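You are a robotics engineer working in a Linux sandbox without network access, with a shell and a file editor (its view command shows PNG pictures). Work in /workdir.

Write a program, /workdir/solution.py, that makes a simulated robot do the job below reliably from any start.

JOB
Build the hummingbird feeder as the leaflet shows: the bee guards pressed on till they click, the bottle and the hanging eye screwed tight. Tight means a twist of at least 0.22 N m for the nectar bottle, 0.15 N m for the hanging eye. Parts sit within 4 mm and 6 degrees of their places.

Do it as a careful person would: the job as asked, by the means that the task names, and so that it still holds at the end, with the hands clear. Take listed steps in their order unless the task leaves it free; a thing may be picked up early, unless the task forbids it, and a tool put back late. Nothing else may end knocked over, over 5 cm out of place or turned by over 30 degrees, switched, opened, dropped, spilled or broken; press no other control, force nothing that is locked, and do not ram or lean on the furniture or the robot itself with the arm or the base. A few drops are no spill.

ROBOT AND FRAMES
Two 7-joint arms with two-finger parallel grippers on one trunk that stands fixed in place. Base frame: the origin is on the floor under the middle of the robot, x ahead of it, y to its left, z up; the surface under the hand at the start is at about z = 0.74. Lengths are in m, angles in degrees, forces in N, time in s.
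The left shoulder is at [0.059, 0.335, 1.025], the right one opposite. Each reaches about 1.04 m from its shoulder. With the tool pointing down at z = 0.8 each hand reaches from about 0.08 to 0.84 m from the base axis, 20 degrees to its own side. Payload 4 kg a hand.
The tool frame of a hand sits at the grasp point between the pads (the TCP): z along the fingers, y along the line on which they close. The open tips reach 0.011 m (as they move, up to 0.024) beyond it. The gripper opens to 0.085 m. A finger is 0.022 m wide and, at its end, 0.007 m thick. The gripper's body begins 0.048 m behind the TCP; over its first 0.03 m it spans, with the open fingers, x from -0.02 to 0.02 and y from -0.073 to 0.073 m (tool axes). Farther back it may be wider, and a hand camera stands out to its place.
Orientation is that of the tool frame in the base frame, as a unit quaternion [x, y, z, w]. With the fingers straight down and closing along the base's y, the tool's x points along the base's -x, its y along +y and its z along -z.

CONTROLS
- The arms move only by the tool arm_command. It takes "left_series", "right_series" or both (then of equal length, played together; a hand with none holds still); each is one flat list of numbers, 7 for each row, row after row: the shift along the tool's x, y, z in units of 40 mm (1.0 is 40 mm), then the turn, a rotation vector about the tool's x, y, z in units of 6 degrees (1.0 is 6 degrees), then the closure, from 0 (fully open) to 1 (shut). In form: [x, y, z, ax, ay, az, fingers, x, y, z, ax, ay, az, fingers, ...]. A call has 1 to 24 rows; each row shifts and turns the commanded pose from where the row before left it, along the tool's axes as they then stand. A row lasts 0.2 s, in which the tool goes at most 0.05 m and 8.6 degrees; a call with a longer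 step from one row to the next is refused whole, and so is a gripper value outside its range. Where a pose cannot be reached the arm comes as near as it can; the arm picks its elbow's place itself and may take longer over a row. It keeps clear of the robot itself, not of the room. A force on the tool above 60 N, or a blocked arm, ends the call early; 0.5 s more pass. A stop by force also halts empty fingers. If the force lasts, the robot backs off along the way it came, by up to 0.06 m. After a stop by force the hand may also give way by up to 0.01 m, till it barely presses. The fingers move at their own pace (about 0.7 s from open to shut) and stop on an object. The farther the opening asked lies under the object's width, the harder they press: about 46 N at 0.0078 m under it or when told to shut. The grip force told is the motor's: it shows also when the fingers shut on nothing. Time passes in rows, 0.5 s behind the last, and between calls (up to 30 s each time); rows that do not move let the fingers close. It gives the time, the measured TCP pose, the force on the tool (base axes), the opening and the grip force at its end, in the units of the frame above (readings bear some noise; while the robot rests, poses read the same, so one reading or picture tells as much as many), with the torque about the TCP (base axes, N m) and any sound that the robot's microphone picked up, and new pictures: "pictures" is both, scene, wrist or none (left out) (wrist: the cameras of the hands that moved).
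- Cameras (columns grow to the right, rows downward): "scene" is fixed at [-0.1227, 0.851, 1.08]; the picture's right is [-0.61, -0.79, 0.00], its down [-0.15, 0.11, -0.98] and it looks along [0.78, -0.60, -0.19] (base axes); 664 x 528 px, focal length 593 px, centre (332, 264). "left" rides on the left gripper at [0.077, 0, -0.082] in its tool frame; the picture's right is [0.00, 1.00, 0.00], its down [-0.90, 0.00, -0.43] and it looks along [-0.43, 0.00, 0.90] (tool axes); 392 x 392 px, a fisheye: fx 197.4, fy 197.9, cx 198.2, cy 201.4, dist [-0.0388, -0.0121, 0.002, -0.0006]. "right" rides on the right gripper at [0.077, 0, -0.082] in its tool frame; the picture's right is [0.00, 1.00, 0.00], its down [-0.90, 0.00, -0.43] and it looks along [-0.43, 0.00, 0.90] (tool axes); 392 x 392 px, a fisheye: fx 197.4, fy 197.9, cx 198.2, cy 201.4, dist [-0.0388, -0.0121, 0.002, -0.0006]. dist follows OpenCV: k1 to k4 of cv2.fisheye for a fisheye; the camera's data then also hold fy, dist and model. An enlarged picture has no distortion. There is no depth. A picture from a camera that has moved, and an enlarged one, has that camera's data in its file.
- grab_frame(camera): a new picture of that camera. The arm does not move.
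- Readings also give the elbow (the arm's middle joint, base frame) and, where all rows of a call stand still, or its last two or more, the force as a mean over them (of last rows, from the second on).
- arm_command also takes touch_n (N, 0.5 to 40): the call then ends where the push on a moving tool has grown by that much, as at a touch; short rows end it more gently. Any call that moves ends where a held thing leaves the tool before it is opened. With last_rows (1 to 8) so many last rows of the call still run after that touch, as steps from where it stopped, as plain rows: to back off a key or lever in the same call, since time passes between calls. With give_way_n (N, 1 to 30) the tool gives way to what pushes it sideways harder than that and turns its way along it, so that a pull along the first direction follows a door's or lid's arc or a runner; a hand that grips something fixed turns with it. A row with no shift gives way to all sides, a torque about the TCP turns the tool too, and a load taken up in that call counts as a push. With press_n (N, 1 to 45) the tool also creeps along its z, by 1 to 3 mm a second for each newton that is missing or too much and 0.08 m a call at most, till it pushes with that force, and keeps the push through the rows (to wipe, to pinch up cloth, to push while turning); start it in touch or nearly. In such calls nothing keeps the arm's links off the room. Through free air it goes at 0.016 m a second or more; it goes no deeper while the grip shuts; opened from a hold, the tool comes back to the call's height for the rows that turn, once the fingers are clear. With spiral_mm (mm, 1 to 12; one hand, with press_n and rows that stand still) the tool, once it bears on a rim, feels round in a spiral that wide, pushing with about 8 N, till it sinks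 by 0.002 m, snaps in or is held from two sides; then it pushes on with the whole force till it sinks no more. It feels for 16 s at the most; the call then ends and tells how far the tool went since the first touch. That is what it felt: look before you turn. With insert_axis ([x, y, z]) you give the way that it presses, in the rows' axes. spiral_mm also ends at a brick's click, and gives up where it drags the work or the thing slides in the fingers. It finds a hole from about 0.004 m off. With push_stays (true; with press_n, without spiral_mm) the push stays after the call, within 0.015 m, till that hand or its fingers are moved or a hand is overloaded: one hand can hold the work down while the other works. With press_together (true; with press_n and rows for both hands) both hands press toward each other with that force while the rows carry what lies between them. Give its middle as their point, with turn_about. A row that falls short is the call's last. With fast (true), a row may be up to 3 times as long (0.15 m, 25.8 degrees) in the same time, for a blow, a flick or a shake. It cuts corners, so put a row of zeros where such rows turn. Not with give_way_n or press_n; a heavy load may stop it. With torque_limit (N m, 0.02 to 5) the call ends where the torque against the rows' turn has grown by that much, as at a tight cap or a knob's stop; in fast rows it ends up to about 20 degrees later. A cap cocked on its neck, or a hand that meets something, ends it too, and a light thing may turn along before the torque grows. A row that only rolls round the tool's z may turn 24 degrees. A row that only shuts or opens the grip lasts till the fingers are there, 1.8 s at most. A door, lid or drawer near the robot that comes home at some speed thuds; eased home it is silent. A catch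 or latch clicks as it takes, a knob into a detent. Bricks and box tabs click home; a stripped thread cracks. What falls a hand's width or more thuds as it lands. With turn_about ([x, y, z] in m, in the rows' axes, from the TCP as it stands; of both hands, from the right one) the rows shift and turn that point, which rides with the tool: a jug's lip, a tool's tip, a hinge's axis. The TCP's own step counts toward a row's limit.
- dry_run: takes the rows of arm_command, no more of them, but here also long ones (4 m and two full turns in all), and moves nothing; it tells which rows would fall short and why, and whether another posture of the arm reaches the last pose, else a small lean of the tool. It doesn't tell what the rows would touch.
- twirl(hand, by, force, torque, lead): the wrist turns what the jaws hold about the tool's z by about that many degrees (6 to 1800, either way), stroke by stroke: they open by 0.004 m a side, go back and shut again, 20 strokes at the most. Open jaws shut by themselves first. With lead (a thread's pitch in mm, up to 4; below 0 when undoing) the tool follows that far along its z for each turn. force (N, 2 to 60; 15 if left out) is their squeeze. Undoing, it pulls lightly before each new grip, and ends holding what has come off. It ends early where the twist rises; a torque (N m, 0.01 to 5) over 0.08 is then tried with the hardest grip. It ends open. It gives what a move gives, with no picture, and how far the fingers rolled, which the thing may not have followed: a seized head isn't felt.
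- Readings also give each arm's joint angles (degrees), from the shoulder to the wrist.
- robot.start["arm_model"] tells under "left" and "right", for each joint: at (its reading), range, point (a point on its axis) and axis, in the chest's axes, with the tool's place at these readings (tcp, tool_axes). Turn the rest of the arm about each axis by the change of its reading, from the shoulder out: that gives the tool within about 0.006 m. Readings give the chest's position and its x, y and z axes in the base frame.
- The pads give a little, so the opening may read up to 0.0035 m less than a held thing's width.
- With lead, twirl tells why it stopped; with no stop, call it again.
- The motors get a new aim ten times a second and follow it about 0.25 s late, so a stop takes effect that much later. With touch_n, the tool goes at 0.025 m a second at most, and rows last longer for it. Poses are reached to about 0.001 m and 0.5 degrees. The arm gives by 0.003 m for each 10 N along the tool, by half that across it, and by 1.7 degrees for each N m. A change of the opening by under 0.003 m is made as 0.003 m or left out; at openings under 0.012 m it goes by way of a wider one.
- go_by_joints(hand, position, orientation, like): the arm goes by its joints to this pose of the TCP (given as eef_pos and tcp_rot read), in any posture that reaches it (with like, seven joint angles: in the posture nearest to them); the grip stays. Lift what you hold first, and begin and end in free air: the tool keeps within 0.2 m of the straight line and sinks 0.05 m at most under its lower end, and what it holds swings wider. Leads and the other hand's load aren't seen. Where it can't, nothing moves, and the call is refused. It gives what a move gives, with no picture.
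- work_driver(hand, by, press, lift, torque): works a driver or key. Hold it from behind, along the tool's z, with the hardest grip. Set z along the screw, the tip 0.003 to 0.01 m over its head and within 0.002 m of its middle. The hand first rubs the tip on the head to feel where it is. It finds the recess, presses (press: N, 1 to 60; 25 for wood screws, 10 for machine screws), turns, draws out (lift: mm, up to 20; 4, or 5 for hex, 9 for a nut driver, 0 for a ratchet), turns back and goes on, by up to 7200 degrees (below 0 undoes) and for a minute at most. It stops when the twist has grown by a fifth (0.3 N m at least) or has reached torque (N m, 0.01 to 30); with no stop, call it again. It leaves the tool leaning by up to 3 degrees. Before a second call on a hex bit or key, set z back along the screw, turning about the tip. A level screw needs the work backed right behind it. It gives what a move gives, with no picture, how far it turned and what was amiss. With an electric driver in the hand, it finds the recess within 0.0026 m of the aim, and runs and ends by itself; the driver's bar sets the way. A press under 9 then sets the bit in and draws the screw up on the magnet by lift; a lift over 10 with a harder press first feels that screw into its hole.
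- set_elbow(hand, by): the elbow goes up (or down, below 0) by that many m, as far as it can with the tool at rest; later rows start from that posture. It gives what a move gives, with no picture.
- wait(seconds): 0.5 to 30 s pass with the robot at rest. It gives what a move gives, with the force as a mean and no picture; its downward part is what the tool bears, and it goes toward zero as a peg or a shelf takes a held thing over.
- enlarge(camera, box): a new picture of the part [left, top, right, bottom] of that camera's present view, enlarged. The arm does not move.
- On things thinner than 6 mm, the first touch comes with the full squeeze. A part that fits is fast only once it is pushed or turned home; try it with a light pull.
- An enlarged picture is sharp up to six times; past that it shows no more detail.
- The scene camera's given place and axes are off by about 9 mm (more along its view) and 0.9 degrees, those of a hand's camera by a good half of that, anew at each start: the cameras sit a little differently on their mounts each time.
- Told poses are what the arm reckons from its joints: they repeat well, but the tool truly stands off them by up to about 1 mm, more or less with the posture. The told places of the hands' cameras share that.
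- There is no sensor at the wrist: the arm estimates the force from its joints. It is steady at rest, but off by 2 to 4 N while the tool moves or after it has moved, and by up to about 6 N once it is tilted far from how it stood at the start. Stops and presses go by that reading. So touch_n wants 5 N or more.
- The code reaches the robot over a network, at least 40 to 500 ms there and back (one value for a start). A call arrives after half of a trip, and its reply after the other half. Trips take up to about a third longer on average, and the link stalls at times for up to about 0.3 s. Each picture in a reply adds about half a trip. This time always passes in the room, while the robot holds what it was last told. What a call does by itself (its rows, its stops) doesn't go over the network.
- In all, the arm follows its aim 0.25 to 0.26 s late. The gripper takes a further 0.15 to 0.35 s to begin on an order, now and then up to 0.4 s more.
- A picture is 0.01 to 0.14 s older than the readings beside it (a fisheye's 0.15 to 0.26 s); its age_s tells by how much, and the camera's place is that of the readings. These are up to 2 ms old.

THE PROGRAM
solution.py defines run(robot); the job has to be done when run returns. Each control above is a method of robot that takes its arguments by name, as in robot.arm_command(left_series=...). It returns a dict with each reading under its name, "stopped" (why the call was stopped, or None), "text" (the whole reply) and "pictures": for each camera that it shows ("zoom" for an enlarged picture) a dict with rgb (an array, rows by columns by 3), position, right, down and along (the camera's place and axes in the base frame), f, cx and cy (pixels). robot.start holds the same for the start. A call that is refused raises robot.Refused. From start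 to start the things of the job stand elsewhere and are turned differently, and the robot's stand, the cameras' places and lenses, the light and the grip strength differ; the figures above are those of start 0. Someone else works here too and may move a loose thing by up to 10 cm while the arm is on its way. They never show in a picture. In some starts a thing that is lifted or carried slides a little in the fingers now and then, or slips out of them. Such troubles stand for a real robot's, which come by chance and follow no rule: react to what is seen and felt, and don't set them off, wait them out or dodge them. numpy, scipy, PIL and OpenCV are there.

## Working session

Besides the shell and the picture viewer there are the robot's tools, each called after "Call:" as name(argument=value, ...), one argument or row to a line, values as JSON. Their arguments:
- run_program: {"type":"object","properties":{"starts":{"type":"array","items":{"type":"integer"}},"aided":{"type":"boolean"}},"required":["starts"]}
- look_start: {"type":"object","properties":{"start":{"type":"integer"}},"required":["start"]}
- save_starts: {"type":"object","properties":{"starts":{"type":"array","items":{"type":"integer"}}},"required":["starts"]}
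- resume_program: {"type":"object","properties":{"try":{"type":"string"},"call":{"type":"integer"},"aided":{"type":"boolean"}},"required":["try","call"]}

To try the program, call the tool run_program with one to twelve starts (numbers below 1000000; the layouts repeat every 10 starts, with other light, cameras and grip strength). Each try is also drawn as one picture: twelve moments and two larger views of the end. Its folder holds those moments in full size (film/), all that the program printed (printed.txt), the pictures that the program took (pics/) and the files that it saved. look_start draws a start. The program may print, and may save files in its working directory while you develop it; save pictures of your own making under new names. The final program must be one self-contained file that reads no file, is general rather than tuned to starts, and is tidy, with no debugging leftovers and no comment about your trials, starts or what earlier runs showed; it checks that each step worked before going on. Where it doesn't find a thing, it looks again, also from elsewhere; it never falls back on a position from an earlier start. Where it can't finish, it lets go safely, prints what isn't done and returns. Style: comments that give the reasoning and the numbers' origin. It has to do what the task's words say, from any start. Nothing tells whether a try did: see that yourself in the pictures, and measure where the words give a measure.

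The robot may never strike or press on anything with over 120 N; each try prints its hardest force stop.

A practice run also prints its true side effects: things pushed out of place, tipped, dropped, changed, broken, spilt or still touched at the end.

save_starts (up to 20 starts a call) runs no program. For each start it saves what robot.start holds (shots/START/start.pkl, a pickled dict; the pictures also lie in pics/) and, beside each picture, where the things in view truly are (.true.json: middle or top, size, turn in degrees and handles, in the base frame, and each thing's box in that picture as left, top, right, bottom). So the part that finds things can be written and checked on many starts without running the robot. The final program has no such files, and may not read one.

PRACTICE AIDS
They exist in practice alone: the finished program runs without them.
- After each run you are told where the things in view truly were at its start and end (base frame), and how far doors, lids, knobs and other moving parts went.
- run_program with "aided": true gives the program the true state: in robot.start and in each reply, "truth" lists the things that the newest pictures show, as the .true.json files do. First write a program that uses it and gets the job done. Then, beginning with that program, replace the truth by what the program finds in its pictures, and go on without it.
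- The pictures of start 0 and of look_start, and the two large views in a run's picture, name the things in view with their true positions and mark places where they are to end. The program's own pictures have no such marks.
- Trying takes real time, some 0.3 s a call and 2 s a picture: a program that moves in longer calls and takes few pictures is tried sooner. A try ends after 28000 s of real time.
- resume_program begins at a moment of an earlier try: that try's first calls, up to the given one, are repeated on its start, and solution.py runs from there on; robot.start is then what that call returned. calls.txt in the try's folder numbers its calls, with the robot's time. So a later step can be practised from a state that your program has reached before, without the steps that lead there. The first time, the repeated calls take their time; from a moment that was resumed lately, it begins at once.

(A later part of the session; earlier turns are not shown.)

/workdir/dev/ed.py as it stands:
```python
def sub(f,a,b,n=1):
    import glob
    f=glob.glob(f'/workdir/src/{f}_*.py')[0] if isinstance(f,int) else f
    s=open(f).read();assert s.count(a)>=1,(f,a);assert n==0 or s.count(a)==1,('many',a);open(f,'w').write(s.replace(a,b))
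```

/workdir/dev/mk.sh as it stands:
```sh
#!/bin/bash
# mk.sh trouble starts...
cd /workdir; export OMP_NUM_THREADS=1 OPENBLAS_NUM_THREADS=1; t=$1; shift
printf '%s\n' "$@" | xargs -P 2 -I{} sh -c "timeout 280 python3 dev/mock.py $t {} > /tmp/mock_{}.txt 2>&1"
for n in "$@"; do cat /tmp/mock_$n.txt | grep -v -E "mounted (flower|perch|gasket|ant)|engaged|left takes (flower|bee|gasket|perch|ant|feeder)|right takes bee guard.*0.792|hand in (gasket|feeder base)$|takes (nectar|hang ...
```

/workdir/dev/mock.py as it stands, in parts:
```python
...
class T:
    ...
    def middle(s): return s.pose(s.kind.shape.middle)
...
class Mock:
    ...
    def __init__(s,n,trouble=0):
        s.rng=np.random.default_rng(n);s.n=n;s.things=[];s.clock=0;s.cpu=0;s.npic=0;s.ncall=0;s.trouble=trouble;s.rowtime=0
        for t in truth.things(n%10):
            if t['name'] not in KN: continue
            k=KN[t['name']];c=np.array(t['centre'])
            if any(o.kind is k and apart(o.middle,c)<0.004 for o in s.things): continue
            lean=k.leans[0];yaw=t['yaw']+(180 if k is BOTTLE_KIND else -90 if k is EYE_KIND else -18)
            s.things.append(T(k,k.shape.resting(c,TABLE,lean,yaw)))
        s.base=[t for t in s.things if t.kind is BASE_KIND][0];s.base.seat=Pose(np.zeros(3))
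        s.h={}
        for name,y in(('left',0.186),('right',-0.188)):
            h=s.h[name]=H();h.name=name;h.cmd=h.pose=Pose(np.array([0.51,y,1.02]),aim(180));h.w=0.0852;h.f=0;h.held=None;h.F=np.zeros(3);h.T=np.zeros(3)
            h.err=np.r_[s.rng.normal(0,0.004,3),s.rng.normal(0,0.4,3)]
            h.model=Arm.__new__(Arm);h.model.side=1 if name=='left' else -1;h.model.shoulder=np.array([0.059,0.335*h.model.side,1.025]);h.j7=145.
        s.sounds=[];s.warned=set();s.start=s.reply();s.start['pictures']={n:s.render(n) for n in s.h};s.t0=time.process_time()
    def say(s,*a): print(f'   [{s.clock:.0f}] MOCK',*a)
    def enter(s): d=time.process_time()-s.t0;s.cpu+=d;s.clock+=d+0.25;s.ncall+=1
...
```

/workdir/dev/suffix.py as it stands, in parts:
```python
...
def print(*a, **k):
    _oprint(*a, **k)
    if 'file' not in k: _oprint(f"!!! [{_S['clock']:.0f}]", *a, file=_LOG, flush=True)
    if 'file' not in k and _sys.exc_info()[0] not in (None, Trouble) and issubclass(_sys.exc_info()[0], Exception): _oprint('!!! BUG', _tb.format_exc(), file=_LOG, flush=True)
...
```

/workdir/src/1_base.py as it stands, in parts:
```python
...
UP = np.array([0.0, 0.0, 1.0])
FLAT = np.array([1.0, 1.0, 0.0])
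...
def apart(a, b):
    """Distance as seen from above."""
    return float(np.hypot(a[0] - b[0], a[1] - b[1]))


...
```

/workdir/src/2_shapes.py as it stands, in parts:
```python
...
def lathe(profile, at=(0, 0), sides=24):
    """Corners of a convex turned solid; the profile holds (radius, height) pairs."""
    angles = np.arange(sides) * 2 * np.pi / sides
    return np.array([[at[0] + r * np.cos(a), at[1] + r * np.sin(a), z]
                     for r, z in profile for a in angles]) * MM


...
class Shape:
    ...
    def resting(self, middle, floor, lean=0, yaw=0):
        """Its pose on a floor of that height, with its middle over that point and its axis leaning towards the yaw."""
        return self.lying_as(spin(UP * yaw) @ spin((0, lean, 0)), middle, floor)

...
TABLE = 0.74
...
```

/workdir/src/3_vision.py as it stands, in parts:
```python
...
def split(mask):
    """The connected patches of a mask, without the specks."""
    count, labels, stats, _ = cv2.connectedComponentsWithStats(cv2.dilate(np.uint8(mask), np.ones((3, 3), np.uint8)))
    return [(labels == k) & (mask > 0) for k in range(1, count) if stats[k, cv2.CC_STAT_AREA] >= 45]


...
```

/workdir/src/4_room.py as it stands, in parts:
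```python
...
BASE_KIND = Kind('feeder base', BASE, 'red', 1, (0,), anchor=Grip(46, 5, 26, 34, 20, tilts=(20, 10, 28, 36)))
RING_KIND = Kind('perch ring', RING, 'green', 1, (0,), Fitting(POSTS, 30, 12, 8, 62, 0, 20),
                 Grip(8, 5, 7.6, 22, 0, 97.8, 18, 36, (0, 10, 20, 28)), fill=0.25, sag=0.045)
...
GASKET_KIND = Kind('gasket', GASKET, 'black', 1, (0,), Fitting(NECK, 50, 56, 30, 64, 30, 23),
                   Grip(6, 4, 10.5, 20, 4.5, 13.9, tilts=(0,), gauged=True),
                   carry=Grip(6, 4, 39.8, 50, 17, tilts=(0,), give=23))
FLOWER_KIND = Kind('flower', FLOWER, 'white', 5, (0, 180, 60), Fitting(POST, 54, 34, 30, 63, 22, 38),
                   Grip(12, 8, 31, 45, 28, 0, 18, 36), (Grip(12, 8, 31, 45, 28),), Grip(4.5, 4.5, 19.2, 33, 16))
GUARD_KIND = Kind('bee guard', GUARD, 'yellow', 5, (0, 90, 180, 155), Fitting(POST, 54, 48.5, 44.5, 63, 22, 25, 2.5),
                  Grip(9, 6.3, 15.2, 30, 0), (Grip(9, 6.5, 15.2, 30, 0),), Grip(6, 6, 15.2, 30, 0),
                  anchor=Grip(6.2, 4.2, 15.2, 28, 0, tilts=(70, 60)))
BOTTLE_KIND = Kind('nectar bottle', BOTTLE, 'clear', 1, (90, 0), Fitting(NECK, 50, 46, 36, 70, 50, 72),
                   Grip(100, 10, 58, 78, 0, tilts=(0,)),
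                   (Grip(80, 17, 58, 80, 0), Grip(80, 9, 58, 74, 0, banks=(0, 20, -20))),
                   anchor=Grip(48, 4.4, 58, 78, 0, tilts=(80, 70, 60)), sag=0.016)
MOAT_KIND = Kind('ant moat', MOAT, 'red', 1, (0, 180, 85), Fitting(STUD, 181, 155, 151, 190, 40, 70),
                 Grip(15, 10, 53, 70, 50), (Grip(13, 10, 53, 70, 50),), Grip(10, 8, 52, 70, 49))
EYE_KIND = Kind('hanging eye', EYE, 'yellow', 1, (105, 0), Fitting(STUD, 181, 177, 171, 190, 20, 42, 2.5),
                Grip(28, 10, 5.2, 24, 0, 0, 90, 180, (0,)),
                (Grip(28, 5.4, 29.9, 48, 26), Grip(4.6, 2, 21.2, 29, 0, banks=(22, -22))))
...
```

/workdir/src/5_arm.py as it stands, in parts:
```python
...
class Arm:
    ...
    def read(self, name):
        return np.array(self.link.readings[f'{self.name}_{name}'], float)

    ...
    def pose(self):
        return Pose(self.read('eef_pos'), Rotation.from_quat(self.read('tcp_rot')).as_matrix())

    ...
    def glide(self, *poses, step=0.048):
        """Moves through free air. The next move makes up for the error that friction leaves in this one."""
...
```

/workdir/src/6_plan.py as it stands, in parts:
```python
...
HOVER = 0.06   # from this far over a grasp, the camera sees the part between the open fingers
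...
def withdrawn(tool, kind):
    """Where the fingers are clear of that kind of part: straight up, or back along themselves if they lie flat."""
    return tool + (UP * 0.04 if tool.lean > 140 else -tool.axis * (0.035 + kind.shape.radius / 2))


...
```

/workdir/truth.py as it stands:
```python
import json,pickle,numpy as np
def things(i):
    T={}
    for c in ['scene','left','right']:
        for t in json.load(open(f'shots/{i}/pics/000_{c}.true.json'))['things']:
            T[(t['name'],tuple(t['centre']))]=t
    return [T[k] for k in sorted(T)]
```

```bash
cd /workdir; python3 - <<'E'
s=open('dev/mock.py').read()
s=s.replace("""        s.base=[t for t in s.things if t.kind is BASE_KIND][0]""","""        if n>=1000: s.scatter()
        s.base=[t for t in s.things if t.kind is BASE_KIND][0]""")
s=s.replace("""    def say(s,*a):""","""    def scatter(s):
        R={BASE_KIND:((0.6,0.79),(0.08,0.32)),RING_KIND:((0.58,0.78),(0.38,0.63)),GASKET_KIND:((0.49,0.63),(0.08,0.48)),BOTTLE_KIND:((0.48,0.87),(-0.33,0.3)),
           MOAT_KIND:((0.5,0.82),(-0.3,0.25)),EYE_KIND:((0.49,0.87),(-0.3,0.2)),FLOWER_KIND:((0.49,0.94),(-0.43,0.32)),GUARD_KIND:((0.47,0.89),(-0.36,0.34))}
        s.things=[]
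        for k,(xs,ys) in R.items():
            for _ in range(k.count):
                while True:
                    c=np.array([s.rng.uniform(*xs),s.rng.uniform(*ys),0])
                    if c[0]>0.86 and c[1]>0.03: continue
                    t=T(k,k.shape.resting(c,TABLE,k.leans[0],s.rng.uniform(-180,180)));P=t.pose(k.shape.corners)*FLAT
                    if P[:,0].min()<0.452: continue
                    def gap(o):
                        if o.kind in(RING_KIND,BASE_KIND): return np.linalg.norm(P-o.middle*FLAT,axis=1).min()-(0.102 if o.kind is RING_KIND else 0.085)
                        Q=o.pose(o.kind.shape.corners)*FLAT
                        if o.kind is BOTTLE_KIND: Q=np.vstack([Q,o.pose(lathe([(29,z) for z in range(44,108,8)]))*FLAT])
                        return np.linalg.norm(P[:,None]-Q,axis=-1).min()*(apart(o.middle,c)>0.035)
                    if all(gap(o)>0.018 for o in s.things): break
                s.things.append(t)
        print('LAYOUT',' '.join(f'{t.kind.name.split()[-1][:3]}({t.middle[0]:.2f},{t.middle[1]:.2f})' for t in s.things))
    def say(s,*a):""",1)
open('dev/mock.py','w').write(s)
E
cat > dev/ms.sh <<'E'
#!/bin/bash
# ms.sh starts... : summary of mock runs
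for n in "$@"; do f=/tmp/mock_$n.txt; echo "$n $(grep -c '^The feeder is built' $f) $(tail -1 $f | cut -d: -f2 | sed 's/np.float64//g' | cut -c1-100)"; grep -v "MOCK\|^===\|^The feeder\|^LAYOUT" $f | uniq -c | head -8 | cut -c1-150; grep "COLLISION\|OUT OF REACH\|touch " $f | grep -v gauge | head -5| cut -c1-200; done
E
chmod +x dev/ms.sh; timeout 570 dev/mk.sh 0 $(seq 1000 1023) > /dev/null 2>&1; dev/ms.sh $(seq 1000 1023)
```

```text
1000 1  clock 851 cpu 19 calls 591 pics 145 real 33; mounted 16 clicks 5 tight [(0.53), (0.84)]
   [131] MOCK COLLISION left table 1.9 [0.533 0.368 0.763] ['fit_gasket', 'put_on', 'fetch', 'take', 'pick_up', 'close', 'grip']
   [142] MOCK touch hand in feeder base
   [156] MOCK touch hand in gasket
1001 1  clock 943 cpu 22 calls 660 pics 155 real 37; mounted 16 clicks 5 tight [(0.59), (0.9)]
   [156] MOCK COLLISION left table 2.0 [0.595 0.529 0.763] ['fit_gasket', 'put_on', 'fetch', 'take', 'pick_up', 'close', 'grip']
   [166] MOCK touch hand in feeder base
   [179] MOCK touch hand in gasket
1002 1  clock 909 cpu 21 calls 637 pics 152 real 35; mounted 16 clicks 5 tight [(0.53), (0.78)]
   [105] MOCK COLLISION left table 1.9 [0.516 0.142 0.763] ['fit_gasket', 'put_on', 'fetch', 'take', 'pick_up', 'close', 'grip']
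   [113] MOCK touch hand in feeder base
   [125] MOCK touch hand in gasket
   [688] MOCK touch rim 3.6
   [689] MOCK touch rim 3.6
1003 1  clock 870 cpu 17 calls 625 pics 154 real 31; mounted 16 clicks 5 tight [(0.53), (0.78)]
      1 nectar bottle: the right hand fell short
   [103] MOCK COLLISION left table 1.9 [0.538 0.333 0.763] ['fit_gasket', 'put_on', 'fetch', 'take', 'pick_up', 'close', 'grip']
   [112] MOCK touch hand in feeder base
   [124] MOCK touch hand in gasket
   [586] MOCK OUT OF REACH right 324.88818077001673
1004 1  clock 885 cpu 17 calls 616 pics 150 real 31; mounted 16 clicks 5 tight [(0.53), (0.66)]
   [102] MOCK COLLISION left table 1.9 [0.508 0.318 0.763] ['fit_gasket', 'put_on', 'fetch', 'take', 'pick_up', 'close', 'grip']
   [111] MOCK touch hand in feeder base
   [123] MOCK touch hand in gasket
1005 1  clock 849 cpu 17 calls 598 pics 148 real 31; mounted 16 clicks 5 tight [(0.48), (0.84)]
   [107] MOCK COLLISION left table 2.1 [0.538 0.472 0.762] ['fit_gasket', 'put_on', 'fetch', 'take', 'pick_up', 'close', 'grip']
   [115] MOCK touch hand in feeder base
   [126] MOCK touch hand in gasket
1006 1  clock 830 cpu 18 calls 593 pics 148 real 32; mounted 16 clicks 5 tight [(0.53), (0.72)]
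   [121] MOCK COLLISION left table 2.1 [0.558 0.439 0.762] ['fit_gasket', 'put_on', 'fetch', 'take', 'pick_up', 'close', 'grip']
   [130] MOCK touch hand in feeder base
   [141] MOCK touch hand in gasket
1007 1  clock 843 cpu 18 calls 598 pics 147 real 31; mounted 16 clicks 5 tight [(0.48), (0.78)]
   [134] MOCK COLLISION left table 2.0 [ 0.588 -0.013  0.763] ['fit_gasket', 'put_on', 'fetch', 'take', 'pick_up', 'close', 'grip']
   [143] MOCK touch hand in feeder base
   [154] MOCK touch hand in gasket
1008 1  clock 939 cpu 20 calls 651 pics 153 real 34; mounted 16 clicks 5 tight [(0.53), (0.72)]
   [105] MOCK COLLISION left table 2.1 [0.546 0.103 0.762] ['fit_gasket', 'put_on', 'fetch', 'take', 'pick_up', 'close', 'grip']
   [114] MOCK touch hand in feeder base
   [125] MOCK touch hand in gasket
1009 1  clock 852 cpu 19 calls 611 pics 149 real 33; mounted 16 clicks 5 tight [(0.53), (0.72)]
   [151] MOCK COLLISION left table 1.9 [0.625 0.349 0.763] ['fit_gasket', 'put_on', 'fetch', 'take', 'pick_up', 'close', 'grip']
   [159] MOCK touch hand in feeder base
   [171] MOCK touch hand in gasket
1010 1  clock 769 cpu 14 calls 561 pics 143 real 28; mounted 16 clicks 5 tight [(0.59), (0.84)]
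   [120] MOCK COLLISION left table 2.0 [0.496 0.49  0.763] ['fit_gasket', 'put_on', 'fetch', 'take', 'pick_up', 'close', 'grip']
   [129] MOCK touch hand in feeder base
   [141] MOCK touch hand in gasket
1011 1  clock 842 cpu 18 calls 594 pics 145 real 33; mounted 16 clicks 5 tight [(0.53), (0.78)]
   [106] MOCK COLLISION left table 2.0 [0.566 0.079 0.763] ['fit_gasket', 'put_on', 'fetch', 'take', 'pick_up', 'close', 'grip']
   [115] MOCK touch hand in feeder base
   [126] MOCK touch hand in gasket
1012 1  clock 889 cpu 17 calls 620 pics 149 real 30; mounted 16 clicks 5 tight [(0.48), (0.78)]
   [155] MOCK COLLISION left table 2.0 [0.571 0.147 0.763] ['fit_gasket', 'put_on', 'fetch', 'take', 'pick_up', 'close', 'grip']
   [164] MOCK touch hand in feeder base
   [175] MOCK touch hand in gasket
1013 1  clock 827 cpu 18 calls 589 pics 148 real 32; mounted 16 clicks 5 tight [(0.48), (0.78)]
   [173] MOCK COLLISION left table 2.1 [0.563 0.322 0.762] ['fit_gasket', 'put_on', 'fetch', 'take', 'pick_up', 'close', 'grip']
   [182] MOCK touch hand in feeder base
   [195] MOCK touch hand in gasket
1014 1  clock 791 cpu 16 calls 576 pics 149 real 28; mounted 16 clicks 5 tight [(0.53), (0.78)]
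   [139] MOCK COLLISION left table 2.1 [0.608 0.353 0.763] ['fit_gasket', 'put_on', 'fetch', 'take', 'pick_up', 'close', 'grip']
   [147] MOCK touch hand in feeder base
   [159] MOCK touch hand in gasket
1015 1  clock 838 cpu 15 calls 593 pics 145 real 28; mounted 16 clicks 5 tight [(0.53), (0.78)]
   [103] MOCK COLLISION left table 2.1 [0.535 0.197 0.762] ['fit_gasket', 'put_on', 'fetch', 'take', 'pick_up', 'close', 'grip']
   [111] MOCK touch hand in feeder base
   [123] MOCK touch hand in gasket
1016 1  clock 804 cpu 16 calls 585 pics 150 real 28; mounted 16 clicks 5 tight [(0.53), (0.78)]
   [121] MOCK COLLISION left table 2.0 [0.565 0.349 0.763] ['fit_gasket', 'put_on', 'fetch', 'take', 'pick_up', 'close', 'grip']
   [130] MOCK touch hand in feeder base
   [142] MOCK touch hand in gasket
1017 1  clock 912 cpu 19 calls 656 pics 177 real 33; mounted 16 clicks 5 tight [(0.59), (0.78)]
      1 bee guard: the hanging eye is not where it was seen
      1 nectar bottle: the nectar bottle is not where it was seen
   [118] MOCK COLLISION left table 2.0 [0.511 0.215 0.763] ['fit_gasket', 'put_on', 'fetch', 'take', 'pick_up', 'close', 'grip']
   [127] MOCK touch hand in feeder base
   [141] MOCK touch hand in gasket
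   [535] MOCK COLLISION left load in feeder base 10.8 [0.71 0.35 0.87] ['fit_guard', 'put_on', 'fetch', 'dislodge', 'relocate', 'take', 'travel', 'go', 'glide']
   [536] MOCK COLLISION left load in perch ring 1.1 [0.731 0.273 0.862] ['fit_guard', 'put_on', 'fetch', 'dislodge', 'relocate', 'take', 'travel', 'go', 'glide']
1018 1  clock 844 cpu 16 calls 605 pics 151 real 30; mounted 16 clicks 5 tight [(0.59), (0.84)]
   [156] MOCK COLLISION left table 2.0 [0.53  0.334 0.763] ['fit_gasket', 'put_on', 'fetch', 'take', 'pick_up', 'close', 'grip']
   [166] MOCK touch hand in feeder base
   [179] MOCK touch hand in gasket
1019 1  clock 854 cpu 17 calls 607 pics 150 real 30; mounted 16 clicks 5 tight [(0.59), (0.78)]
   [125] MOCK COLLISION left table 2.0 [0.595 0.559 0.763] ['fit_gasket', 'put_on', 'fetch', 'take', 'pick_up', 'close', 'grip']
   [135] MOCK touch hand in feeder base
   [146] MOCK touch hand in gasket
1020 1  clock 914 cpu 19 calls 643 pics 153 real 33; mounted 16 clicks 5 tight [(0.53), (0.84)]
   [137] MOCK COLLISION left table 1.9 [0.558 0.311 0.763] ['fit_gasket', 'put_on', 'fetch', 'take', 'pick_up', 'close', 'grip']
   [146] MOCK touch hand in feeder base
   [159] MOCK touch hand in gasket
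1021 1  clock 882 cpu 18 calls 623 pics 152 real 31; mounted 16 clicks 5 tight [(0.59), (0.78)]
   [170] MOCK COLLISION left table 2.0 [0.6   0.256 0.763] ['fit_gasket', 'put_on', 'fetch', 'take', 'pick_up', 'close', 'grip']
   [180] MOCK touch hand in feeder base
   [193] MOCK touch hand in gasket
1022 1  clock 854 cpu 15 calls 607 pics 149 real 28; mounted 16 clicks 5 tight [(0.59), (0.78)]
   [121] MOCK COLLISION left table 1.9 [0.565 0.649 0.763] ['fit_gasket', 'put_on', 'fetch', 'take', 'pick_up', 'close', 'grip']
   [131] MOCK touch hand in feeder base
   [143] MOCK touch hand in gasket
1023 1  clock 826 cpu 15 calls 580 pics 144 real 27; mounted 16 clicks 5 tight [(0.53), (0.78)]
   [102] MOCK COLLISION left table 1.9 [0.502 0.201 0.763] ['fit_gasket', 'put_on', 'fetch', 'take', 'pick_up', 'close', 'grip']
   [111] MOCK touch hand in feeder base
   [122] MOCK touch hand in gasket
```

```bash
cd /workdir; sed -i 's/grep -v gauge |/grep -v "gauge\\|left table.*fit_gasket\\|touch hand in feeder base\\|touch hand in gasket" |/' dev/ms.sh; head -2 /tmp/mock_1017.txt; grep -v "mounted\|engaged" /tmp/mock_1017.txt | awk 'NR>14' | cut -c1-200 | head -60; tail -12 /tmp/mock_1003.txt | cut -c1-200
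```

```text
LAYOUT bas(0.77,0.28) rin(0.70,0.50) gas(0.51,0.20) bot(0.79,-0.12) moa(0.68,0.07) eye(0.51,-0.18) flo(0.61,-0.40) flo(0.53,0.29) flo(0.75,-0.22) flo(0.85,-0.36) flo(0.80,0.12) gua(0.77,-0.31) gua(0.68,-0.29) gua(0.54,0.25) gua(0.83,-0.07) gua(0.49,0.00)
=== start 1017
   [241] MOCK right puts flower [ 0.595 -0.026  0.747] fall -0.0 lean 0
   [258] MOCK left takes flower w=31.2 shift=0.6 [ 0.594 -0.026  0.747] tilt 28 j7 87
   [287] MOCK right takes flower w=30.9 shift=0.4 [ 0.85  -0.359  0.747] tilt 28 j7 26
   [295] MOCK right puts flower [ 0.595 -0.024  0.747] fall -0.0 lean 0
   [312] MOCK left takes flower w=31.2 shift=0.6 [ 0.595 -0.024  0.747] tilt 28 j7 -85
   [339] MOCK left takes bee guard w=14.7 shift=0.1 [0.494 0.002 0.747] tilt 28 j7 -31
   [367] MOCK left takes bee guard w=15.0 shift=0.0 [0.543 0.251 0.747] tilt 28 j7 24
   [395] MOCK left takes bee guard w=15.0 shift=0.0 [ 0.68  -0.29   0.747] tilt 36 j7 -0
   [429] MOCK right takes bee guard w=15.0 shift=0.0 [ 0.769 -0.309  0.747] tilt 28 j7 -6
   [437] MOCK right puts bee guard [ 0.595 -0.025  0.748] fall 0.0 lean 0
   [454] MOCK left takes bee guard w=14.7 shift=0.2 [ 0.595 -0.025  0.747] tilt 28 j7 -85
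   [512] MOCK left takes nectar bottle w=57.9 shift=0.0 [ 0.794 -0.124  0.769] tilt 57 j7 105
   [531] MOCK left puts nectar bottle [0.655 0.545 0.813] fall 0.0 lean 0
   [534] MOCK left takes nectar bottle w=57.6 shift=0.1 [0.655 0.545 0.812] tilt 33 j7 70
   [535] MOCK COLLISION left load in feeder base 10.8 [0.71 0.35 0.87] ['fit_guard', 'put_on', 'fetch', 'dislodge', 'relocate', 'take', 'travel', 'go', 'glide']
   [536] MOCK COLLISION left load in perch ring 1.1 [0.731 0.273 0.862] ['fit_guard', 'put_on', 'fetch', 'dislodge', 'relocate', 'take', 'travel', 'go', 'glide']
bee guard: the hanging eye is not where it was seen
   [542] MOCK left puts nectar bottle [ 0.787 -0.051  0.897] fall 120.9 lean 78
   [542] MOCK MOVED nectar bottle [0.094 0.125 0.   ]
   [552] MOCK left takes bee guard w=14.7 shift=0.2 [ 0.835 -0.068  0.747] tilt 36 j7 6
nectar bottle: the nectar bottle is not where it was seen
   [591] MOCK left takes nectar bottle w=57.6 shift=0.1 [0.88  0.073 0.769] tilt 57 j7 -30
   [606] MOCK left puts nectar bottle [0.655 0.545 0.813] fall -0.0 lean 0
   [619] MOCK left takes nectar bottle w=57.6 shift=0.0 [0.655 0.545 0.812] tilt 0 j7 -41
   [688] MOCK right takes bee guard w=14.7 shift=0.0 [0.665 0.252 0.792] tilt 70 j7 2
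   [725] MOCK left takes ant moat w=53.1 shift=0.0 [0.675 0.069 0.75 ] tilt 28 j7 -67
   [751] MOCK left takes hanging eye w=29.1 shift=0.2 [ 0.514 -0.182  0.747] tilt 57 j7 4
   [760] MOCK left puts hanging eye [0.625 0.095 0.761] fall 0.0 lean 0
   [772] MOCK left takes hanging eye w=4.8 shift=0.0 [0.625 0.095 0.761] tilt 0 j7 7
The feeder is built.
   [586] MOCK OUT OF REACH right 324.88818077001673
nectar bottle: the right hand fell short
   [633] MOCK right takes bee guard w=14.7 shift=0.0 [0.61  0.103 0.792] tilt 70 j7 -5
   [669] MOCK left takes ant moat w=53.1 shift=0.0 [ 0.537 -0.005  0.75 ] tilt 28 j7 85
   [683] MOCK mounted ant moat off 0.21 z 151.0 yaw -16.9
   [700] MOCK right takes hanging eye w=29.1 shift=0.1 [ 0.805 -0.245  0.747] tilt 57 j7 17
   [709] MOCK right puts hanging eye [ 0.535 -0.055  0.761] fall 0.0 lean 0
   [726] MOCK left takes hanging eye w=4.8 shift=0.0 [ 0.535 -0.055  0.761] tilt 0 j7 -69
   [740] MOCK engaged hanging eye off 0.53
   [745] MOCK left takes hanging eye w=4.8 shift=0.0 [0.636 0.142 0.937] tilt 0 j7 -71
The feeder is built.
=== 1003: clock 870 cpu 17 calls 625 pics 154 real 31; mounted 16 clicks 5 tight [np.float64(0.53), np.float64(0.78)]
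```

```bash
cd /workdir/dev; cat > /tmp/e.py <<'E'
from ed import sub
sub(6, "def withdrawn(tool, kind):", "def withdrawn(tool, kind, rise=0.04):")
sub(6, "return tool + (UP * 0.04 if tool.lean > 140", "return tool + (UP * rise if tool.lean > 140")
sub(7, """        arm.glide(withdrawn(arm.goal, part.kind))
""", """        # A bottle on the table stands up to 52 mm over the fingertips, which may narrow as the next move begins.
        arm.glide(withdrawn(arm.goal, part.kind, HOVER if part.seat is None else 0.04))
""")
E
PYTHONPATH=. python3 /tmp/e.py; cd ..; timeout 575 dev/mk.sh 0 1017 $(seq 1024 1054) > /dev/null 2>&1; dev/ms.sh 1017 $(seq 1024 1054) | cut -c1-220
```

```text
1017 1  clock 842 cpu 18 calls 597 pics 153 real 33; mounted 16 clicks 5 tight [(0.43), (0.72)]
1024 1  clock 868 cpu 19 calls 613 pics 150 real 33; mounted 16 clicks 5 tight [(0.59), (0.78)]
1025 1  clock 863 cpu 20 calls 602 pics 155 real 34; mounted 16 clicks 5 tight [(0.48), (0.78)]
      1 flower: the flower is not where it was seen
1026 1  clock 792 cpu 16 calls 564 pics 141 real 30; mounted 16 clicks 5 tight [(0.59), (0.84)]
1027 1  clock 775 cpu 15 calls 564 pics 143 real 29; mounted 16 clicks 5 tight [(0.48), (0.72)]
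1028 1  clock 858 cpu 19 calls 607 pics 150 real 34; mounted 16 clicks 5 tight [(0.59), (0.84)]
1029 0  clock 243 cpu 31 calls 228 pics 194 real 34; mounted 1 clicks 0 tight []
     16 feeder base: the right camera could not be checked
      1 Not done: feeder base, perch ring, gasket, flower, bee guard, nectar bottle, ant moat, hanging eye
1030 1  clock 933 cpu 20 calls 650 pics 154 real 35; mounted 16 clicks 5 tight [(0.53), (0.78)]
1031 1  clock 830 cpu 15 calls 594 pics 148 real 28; mounted 16 clicks 5 tight [(0.59), (0.78)]
1032 1  clock 941 cpu 20 calls 654 pics 156 real 34; mounted 16 clicks 5 tight [(0.53), (0.84)]
1033 1  clock 867 cpu 18 calls 610 pics 149 real 31; mounted 16 clicks 5 tight [(0.59), (0.84)]
1034 1  clock 912 cpu 20 calls 637 pics 154 real 34; mounted 16 clicks 5 tight [(0.48), (0.84)]
1035 0  clock 240 cpu 27 calls 228 pics 194 real 31; mounted 1 clicks 0 tight []
     16 feeder base: the right camera could not be checked
      1 Not done: feeder base, perch ring, gasket, flower, bee guard, nectar bottle, ant moat, hanging eye
1036 1  clock 889 cpu 20 calls 623 pics 149 real 35; mounted 16 clicks 5 tight [(0.59), (0.78)]
1037 1  clock 808 cpu 18 calls 594 pics 151 real 34; mounted 16 clicks 5 tight [(0.64), (0.84)]
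1038 1  clock 762 cpu 17 calls 554 pics 142 real 32; mounted 16 clicks 5 tight [(0.48), (0.84)]
1039 1  clock 1041 cpu 25 calls 792 pics 250 real 42; mounted 16 clicks 5 tight [(0.48), (0.78)]
      2 bee guard: no bee guard is to be seen
1040 1  clock 837 cpu 17 calls 593 pics 148 real 32; mounted 16 clicks 5 tight [(0.59), (0.72)]
1041 1  clock 927 cpu 20 calls 655 pics 163 real 35; mounted 16 clicks 5 tight [(0.53), (0.78)]
1042 1  clock 851 cpu 18 calls 598 pics 148 real 32; mounted 16 clicks 5 tight [(0.43), (0.78)]
1043 1  clock 807 cpu 19 calls 583 pics 149 real 34; mounted 16 clicks 5 tight [(0.53), (0.78)]
      1 flower: the flower is not where it was seen
1044 1  clock 796 cpu 17 calls 568 pics 144 real 32; mounted 16 clicks 5 tight [(0.43), (0.84)]
1045 1  clock 844 cpu 19 calls 601 pics 152 real 35; mounted 16 clicks 5 tight [(0.64), (0.78)]
1046 1  clock 813 cpu 16 calls 575 pics 144 real 30; mounted 16 clicks 5 tight [(0.64), (0.84)]
1047 1  clock 804 cpu 15 calls 572 pics 144 real 29; mounted 16 clicks 5 tight [(0.53), (0.78)]
1048 1  clock 867 cpu 18 calls 610 pics 150 real 33; mounted 16 clicks 5 tight [(0.53), (0.72)]
1049 1  clock 828 cpu 19 calls 583 pics 145 real 33; mounted 16 clicks 5 tight [(0.53), (0.78)]
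1050 1  clock 927 cpu 20 calls 646 pics 154 real 36; mounted 16 clicks 5 tight [(0.59), (0.78)]
1051 1  clock 844 cpu 19 calls 602 pics 148 real 34; mounted 16 clicks 5 tight [(0.48), (0.72)]
1052 1  clock 794 cpu 19 calls 568 pics 143 real 35; mounted 16 clicks 5 tight [(0.59), (0.78)]
1053 1  clock 843 cpu 19 calls 597 pics 148 real 34; mounted 16 clicks 5 tight [(0.53), (0.72)]
1054 1  clock 801 cpu 18 calls 571 pics 144 real 31; mounted 16 clicks 5 tight [(0.53), (0.84)]
```

```bash
cd /workdir; timeout 575 dev/mk.sh 0 $(seq 1055 1086) > /dev/null 2>&1; dev/ms.sh $(seq 1055 1086) | cut -c1-220 | grep -v "^1... 1 .*mounted 16 clicks 5" -B1
```

```text
1070 1  clock 963 cpu 25 calls 703 pics 215 real 41; mounted 16 clicks 5 tight [(0.53), (0.72)]
      3 feeder base: the right camera could not be checked
--
1077 1  clock 962 cpu 27 calls 664 pics 160 real 43; mounted 16 clicks 5 tight [(0.53), (0.72)]
      1 flower: the flower is not where it was seen
--
1084 1  clock 939 cpu 20 calls 655 pics 161 real 35; mounted 16 clicks 5 tight [(0.69), (0.78)]
      1 nectar bottle: the right hand fell short
   [638] MOCK OUT OF REACH right 321.13038088702575
1085 1  clock 826 cpu 18 calls 590 pics 149 real 32; mounted 16 clicks 5 tight [(0.64), (0.78)]
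1086 0 
```

```bash
cd /workdir; for n in 1029 1035 1070 1039 1025 1043 1077; do head -1 /tmp/mock_$n.txt; done; grep -B4 -A3 "no bee guard" /tmp/mock_1039.txt | cut -c1-160;  for n in 1025 1043 1077; do grep -B2 -A2 "not where" /tmp/mock_$n.txt | cut -c1-160; echo; done; sed -n 75,123p src/5_arm.py; sed -n 149,240p src/5_arm.py; grep -n "^def calibrate" -A 40 src/3_vision.py
```

```text
LAYOUT bas(0.76,0.28) rin(0.62,0.47) gas(0.57,0.17) bot(0.56,0.06) moa(0.62,0.23) eye(0.87,-0.19) flo(0.82,-0.34) flo(0.83,-0.23) flo(0.86,-0.30) flo(0.65,0.11) flo(0.57,0.30) gua(0.78,-0.20) gua(0.48,-0.24) gua(0.50,-0.17) gua(0.54,-0.32) gua(0.71,0.05)
LAYOUT bas(0.66,0.17) rin(0.77,0.51) gas(0.52,0.38) bot(0.58,0.01) moa(0.77,-0.09) eye(0.83,-0.23) flo(0.91,-0.01) flo(0.55,0.22) flo(0.54,0.29) flo(0.77,0.13) flo(0.73,0.04) gua(0.69,-0.11) gua(0.53,-0.18) gua(0.87,-0.04) gua(0.77,0.21) gua(0.55,0.10)
LAYOUT bas(0.64,0.31) rin(0.71,0.55) gas(0.51,0.41) bot(0.76,-0.07) moa(0.56,0.18) eye(0.85,0.17) flo(0.50,-0.41) flo(0.93,-0.23) flo(0.49,0.17) flo(0.76,0.19) flo(0.88,-0.36) gua(0.62,-0.13) gua(0.57,0.04) gua(0.68,-0.23) gua(0.65,-0.26) gua(0.58,-0.26)
LAYOUT bas(0.77,0.20) rin(0.73,0.55) gas(0.58,0.34) bot(0.67,-0.12) moa(0.54,0.04) eye(0.60,-0.08) flo(0.52,-0.31) flo(0.61,-0.26) flo(0.75,0.07) flo(0.93,-0.25) flo(0.57,0.24) gua(0.78,-0.23) gua(0.48,-0.22) gua(0.51,-0.12) gua(0.69,-0.33) gua(0.54,-0.02)
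LAYOUT bas(0.76,0.23) rin(0.63,0.45) gas(0.58,0.08) bot(0.82,-0.19) moa(0.56,-0.25) eye(0.64,-0.24) flo(0.53,0.18) flo(0.59,-0.17) flo(0.85,-0.29) flo(0.85,0.05) flo(0.94,-0.15) gua(0.49,-0.14) gua(0.47,0.09) gua(0.53,-0.06) gua(0.58,-0.09) gua(0.71,-0.02)
LAYOUT bas(0.63,0.10) rin(0.75,0.42) gas(0.53,0.41) bot(0.77,-0.20) moa(0.66,-0.16) eye(0.50,0.09) flo(0.79,-0.35) flo(0.51,-0.17) flo(0.66,-0.28) flo(0.85,-0.00) flo(0.91,-0.19) gua(0.75,0.23) gua(0.73,0.01) gua(0.81,-0.07) gua(0.72,-0.26) gua(0.55,-0.26)
LAYOUT bas(0.78,0.09) rin(0.72,0.62) gas(0.62,0.27) bot(0.56,-0.11) moa(0.66,0.15) eye(0.53,0.06) flo(0.84,-0.35) flo(0.79,-0.22) flo(0.73,-0.06) flo(0.72,-0.43) flo(0.85,0.23) gua(0.68,0.02) gua(0.76,-0.36) gua(0.48,-0.35) gua(0.81,-0.09) gua(0.72,0.30)
   [470] MOCK right takes bee guard w=14.7 shift=0.1 [ 0.692 -0.328  0.747] tilt 28 j7 -2
   [477] MOCK right puts bee guard [ 0.595 -0.265  0.748] fall -0.0 lean 0
   [494] MOCK left takes bee guard w=15.0 shift=0.0 [ 0.595 -0.265  0.747] tilt 36 j7 38
   [509] MOCK engaged bee guard off 0.58
bee guard: no bee guard is to be seen
bee guard: no bee guard is to be seen
   [667] MOCK left takes bee guard w=15.0 shift=0.0 [ 0.506 -0.118  0.747] tilt 28 j7 -1
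   [681] MOCK engaged bee guard off 0.66
   [701] MOCK right takes nectar bottle w=57.3 shift=0.0 [ 0.672 -0.121  0.769] tilt 0 j7 24
   [207] MOCK left takes flower w=30.9 shift=0.7 [0.851 0.049 0.747] tilt 36 j7 -12
   [221] MOCK mounted flower off 0.10 z 30.0 yaw 0.2
flower: the flower is not where it was seen
   [262] MOCK right takes flower w=30.9 shift=0.4 [ 0.848 -0.293  0.747] tilt 36 j7 86
   [270] MOCK right puts flower [0.595 0.005 0.747] fall -0.0 lean 0

   [141] MOCK left takes flower w=30.9 shift=0.4 [ 0.511 -0.17   0.747] tilt 28 j7 35
   [154] MOCK mounted flower off 0.12 z 30.0 yaw 0.1
flower: the flower is not where it was seen
   [175] MOCK left takes flower w=30.9 shift=0.8 [ 0.662 -0.285  0.747] tilt 36 j7 -41
   [189] MOCK mounted flower off 0.12 z 30.0 yaw 0.0

   [336] MOCK left takes flower w=31.2 shift=0.6 [ 0.595 -0.264  0.747] tilt 28 j7 43
   [351] MOCK mounted flower off 0.08 z 30.0 yaw -0.1
flower: the flower is not where it was seen
   [387] MOCK right takes flower w=31.2 shift=0.6 [ 0.844 -0.35   0.747] tilt 28 j7 -39
   [395] MOCK right puts flower [ 0.595 -0.265  0.747] fall -0.0 lean 0

        span = np.linalg.norm(wrist - self.shoulder)
        bend = np.arccos(min(1, max(-1, (self.FOREARM ** 2 + span ** 2 - self.UPPER_ARM ** 2)
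                                    / (2 * self.FOREARM * span))))
        pitch = np.degrees(np.arccos((wrist[2] - self.shoulder[2]) / span) + bend)
        M = spin((0, -pitch, 0)) @ spin(-UP * self.heading(wrist)) @ pose.R * [-1, -1, 1]
        j6 = np.copysign(np.degrees(np.arccos(min(1, max(-1, M[2, 2])))), M[0, 2])
        # In a straight wrist only the sum of joints 5 and 7 counts.
        j5 = np.degrees(np.arctan(M[1, 2] / (M[0, 2] or 1e-9))) * min(1, abs(j6) / 20)
        twist = np.degrees(np.arctan2(M[1, 0] - M[0, 1], M[0, 0] + M[1, 1]))
        return wrist, j5, j6, nearest(twist - j5, 0)

    def strain(self, *poses):
        """0 if all poses are easy, 1 at the edge of what the arm can do, infinite beyond it."""
        ease = 1
        for pose in poses:
            wrist, j5, j6, j7 = self.posture(pose)
            span = np.linalg.norm(wrist - self.shoulder)
            # The arm is straight at 0.735 m, joints 6 and 7 end at 117 and 175, and the trunk has to be cleared.
            ease = min(ease, (0.722 - span) / 0.08, (span - 0.3) / 0.06, (110 - abs(j6)) / 25,
                       (160 - max(abs(j7), abs(j5 + j7))) / 70,
                       (np.hypot(*wrist[:2]) - 0.29) / 0.06, (self.side * wrist[1] + 0.25) / 0.1)
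            if ease < 0:
                return np.inf
        return 1 - ease

    def between(self, start, end):
        """Poses a row apart from start to end, rolling the way that the wrist can go."""
        ends = []
        for pose in (start, end):
            wrist, j5, _, j7 = self.posture(pose)
            lean = swing(-UP, pose.axis)
            roll = nearest(azimuth((spin(-lean) @ pose.R)[:, 0]), self.heading(wrist) - j5 - j7)
            ends.append(np.array([*pose.p, *lean[:2], roll]))
        change = ends[1] - ends[0]
        count = int(max(np.linalg.norm(change[:3]) / 0.042, np.linalg.norm(change[3:]) / 7.5)) + 1
        return [Pose(x[:3], spin((x[3], x[4], 0)) @ aim(x[5])) for x in np.linspace(*ends, count + 1)]

    def rows(self, poses, step=0.048, turn=8.4):
        """The rows, each a shift and a turn, that lead from the commanded pose through these."""
        rows = []
        for start, end in zip([self.goal, *poses], poses):
            move = start.inverse() @ end
            vector = turn_of(move.R)
            count = int(max(np.linalg.norm(move.p) / step, np.linalg.norm(vector) / turn)) + 1
            rows += [np.append(spin(-vector * k / count) @ move.p, vector) / count for k in range(count)]
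        return rows

    def series(self, rows):
        closure = 1 - self.asked / self.FULL_OPENING
    def glide(self, *poses, step=0.048):
        """Moves through free air. The next move makes up for the error that friction leaves in this one."""
        self.play(self.rows(poses, step) + [np.zeros(6)])
        arrived = self.goal.near(self.pose, 0.008, 4)
        if not arrived:
            self.relax()
        self.goal = self.pose
        if not arrived:
            raise Trouble(f'the {self.name} hand was held up')

    def feel(self, end, slack, step=0.0049):
        """Goes to the pose until it touches something, and tells whether it came within the slack of it.

        The force estimate is off by up to 4 N on the move, so a touch that comes too early is tried twice.
        """
        line = end.p - self.goal.p
        for _ in range(2):
            self.play(self.rows([end], step), touch_n=6)
            if (end.p - self.pose.p) @ line < slack * np.linalg.norm(line):
                return True
        return False

    def push(self, shift):
        """Shifts the commanded pose; against something firm the arm gives, by about 1 mm for 1.4 N."""
        self.play(self.rows([self.goal + shift]))

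    def relax(self):
        """Takes all force off the tool, so that it does not jump when the fingers open."""
        self.play(self.rows([self.pose]))

    def roll(self, by, advance, rate=23):
        """Turns about the tool's z, by so much a row at the most, and advances along it meanwhile."""
        count = int(abs(by) / rate) + 1
        self.play([np.array([0, 0, advance, 0, 0, by]) / count] * count)

    def grip(self, opening):
        self.asked = opening
        self.play([np.zeros(6)])

    def pinch(self):
        """Shuts the fingers step by step until they press on something. Under 12 mm they make no small steps."""
        while self.asked > 0 and self.read('finger_force') < 15:
            self.grip(self.asked - 0.004 if self.asked > 0.016 else 0)

    def jump(self, pose):
        """Goes to the pose by the joints, into the posture with the elbow up.

        A forearm that has rolled over comes back in stages, as the hand swings out by 0.27 m on the way.
        """
        wrist, j5, j6, j7 = self.posture(pose)
        final = [-self.side * self.heading(wrist), 15, 0, 95, self.side * j5, j6, self.side * j7]
        stages = np.linspace(self.read('joint angles'), final, 5)[1:-1] if abs(self.roll_over) > 60 else []
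        for stop, angles in [(self.tool_at(angles), angles) for angles in stages] + [(pose, final)]:
            stop += UP * max(0, pose.p[2] - stop.p[2])
            reply = self.link.call('go_by_joints', hand=self.name, position=stop.p.tolist(),
                                   orientation=Rotation.from_matrix(stop.R).as_quat().tolist(),
                                   like=[float(x) for x in angles])
            self.goal = self.pose if reply['stopped'] else stop
            if reply['stopped']:
                raise Trouble(reply['stopped'])

    def tool_at(self, angles):
        """The tool's pose at these joint angles."""
        model = {name: np.array(value) for name, value in self.link.robot.start['arm_model'][self.name].items()}
        pose = Pose(model['tcp'], model['tool_axes'].T)
        for k in reversed(range(7)):
            pose = pose.turned(model['axis'][k] * (angles[k] - model['at'][k]), model['point'][k])
        return pose + self.shoulder * UP   # the chest stands upright, level with the shoulders

    def viewpoint(self, point, side, tilt, distance):
        """The tool's pose from which the camera looks straight at the point."""
        R = aim(side, tilt)
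        return Pose(point - R @ (np.array([0.077, 0, -0.082]) + distance * np.array([-0.43, 0, 0.9])), R)

    def picture(self, box=None):
        """A new view from this hand: the whole fisheye picture, or that box of it enlarged."""
        if box is None:
            picture = self.link.call('grab_frame', camera=self.name)['pictures'][self.name]
        else:
            picture = self.link.call('enlarge', camera=self.name, box=[int(x) for x in box])['pictures']['zoom']
        return View(picture, self.pose, self.opening, self.mount, self.gains)

    def look(self, point, radius):
        """A view of that ball, enlarged if it lies within 50 degrees of the lens's axis."""
        self.fisheye.mount(self.mount)
        point = (self.fisheye.tool @ self.pose.inverse())(point)
        pixel, half = self.fisheye.project(point), max(radius * self.fisheye.scale(point), 28)
        if np.linalg.norm(pixel - self.fisheye.middle) + 1.2 * half > 170:
            return self.picture()
        return self.picture(np.rint([*(pixel - half), *(pixel + half)]))


326:def calibrate(sightings, pose, mount):
327-    """The camera's mount error and the part's pose that explain the edges in all views of one upright part."""
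328-    # The mounts are off by some 5 mm and half a degree; the part stands on the table.
329-    spread = np.array([0.006] * 3 + [0.7] * 3 + [0.02, 0.02, 0, 0, 0, 10, 0.7])
330-
331-    def miss(values):
332-        for edges in sightings:
333-            edges.view.mount(values[:6])
334-        return np.concatenate([edges.miss(pose.nudged(values[6:12])) - values[12] for edges in sightings])
335-
336-    weight = np.concatenate([edges.weight for edges in sightings]) * len(sightings)
337-    values = np.append(mount, np.zeros(7))
338-    for tolerance in (100, 3, 1):
339-        values = settle(miss, weight, spread, values, tolerance)
340-    return values[:6], pose.nudged(values[6:12]), float(np.median(np.abs(miss(values))))
341-
342-
```

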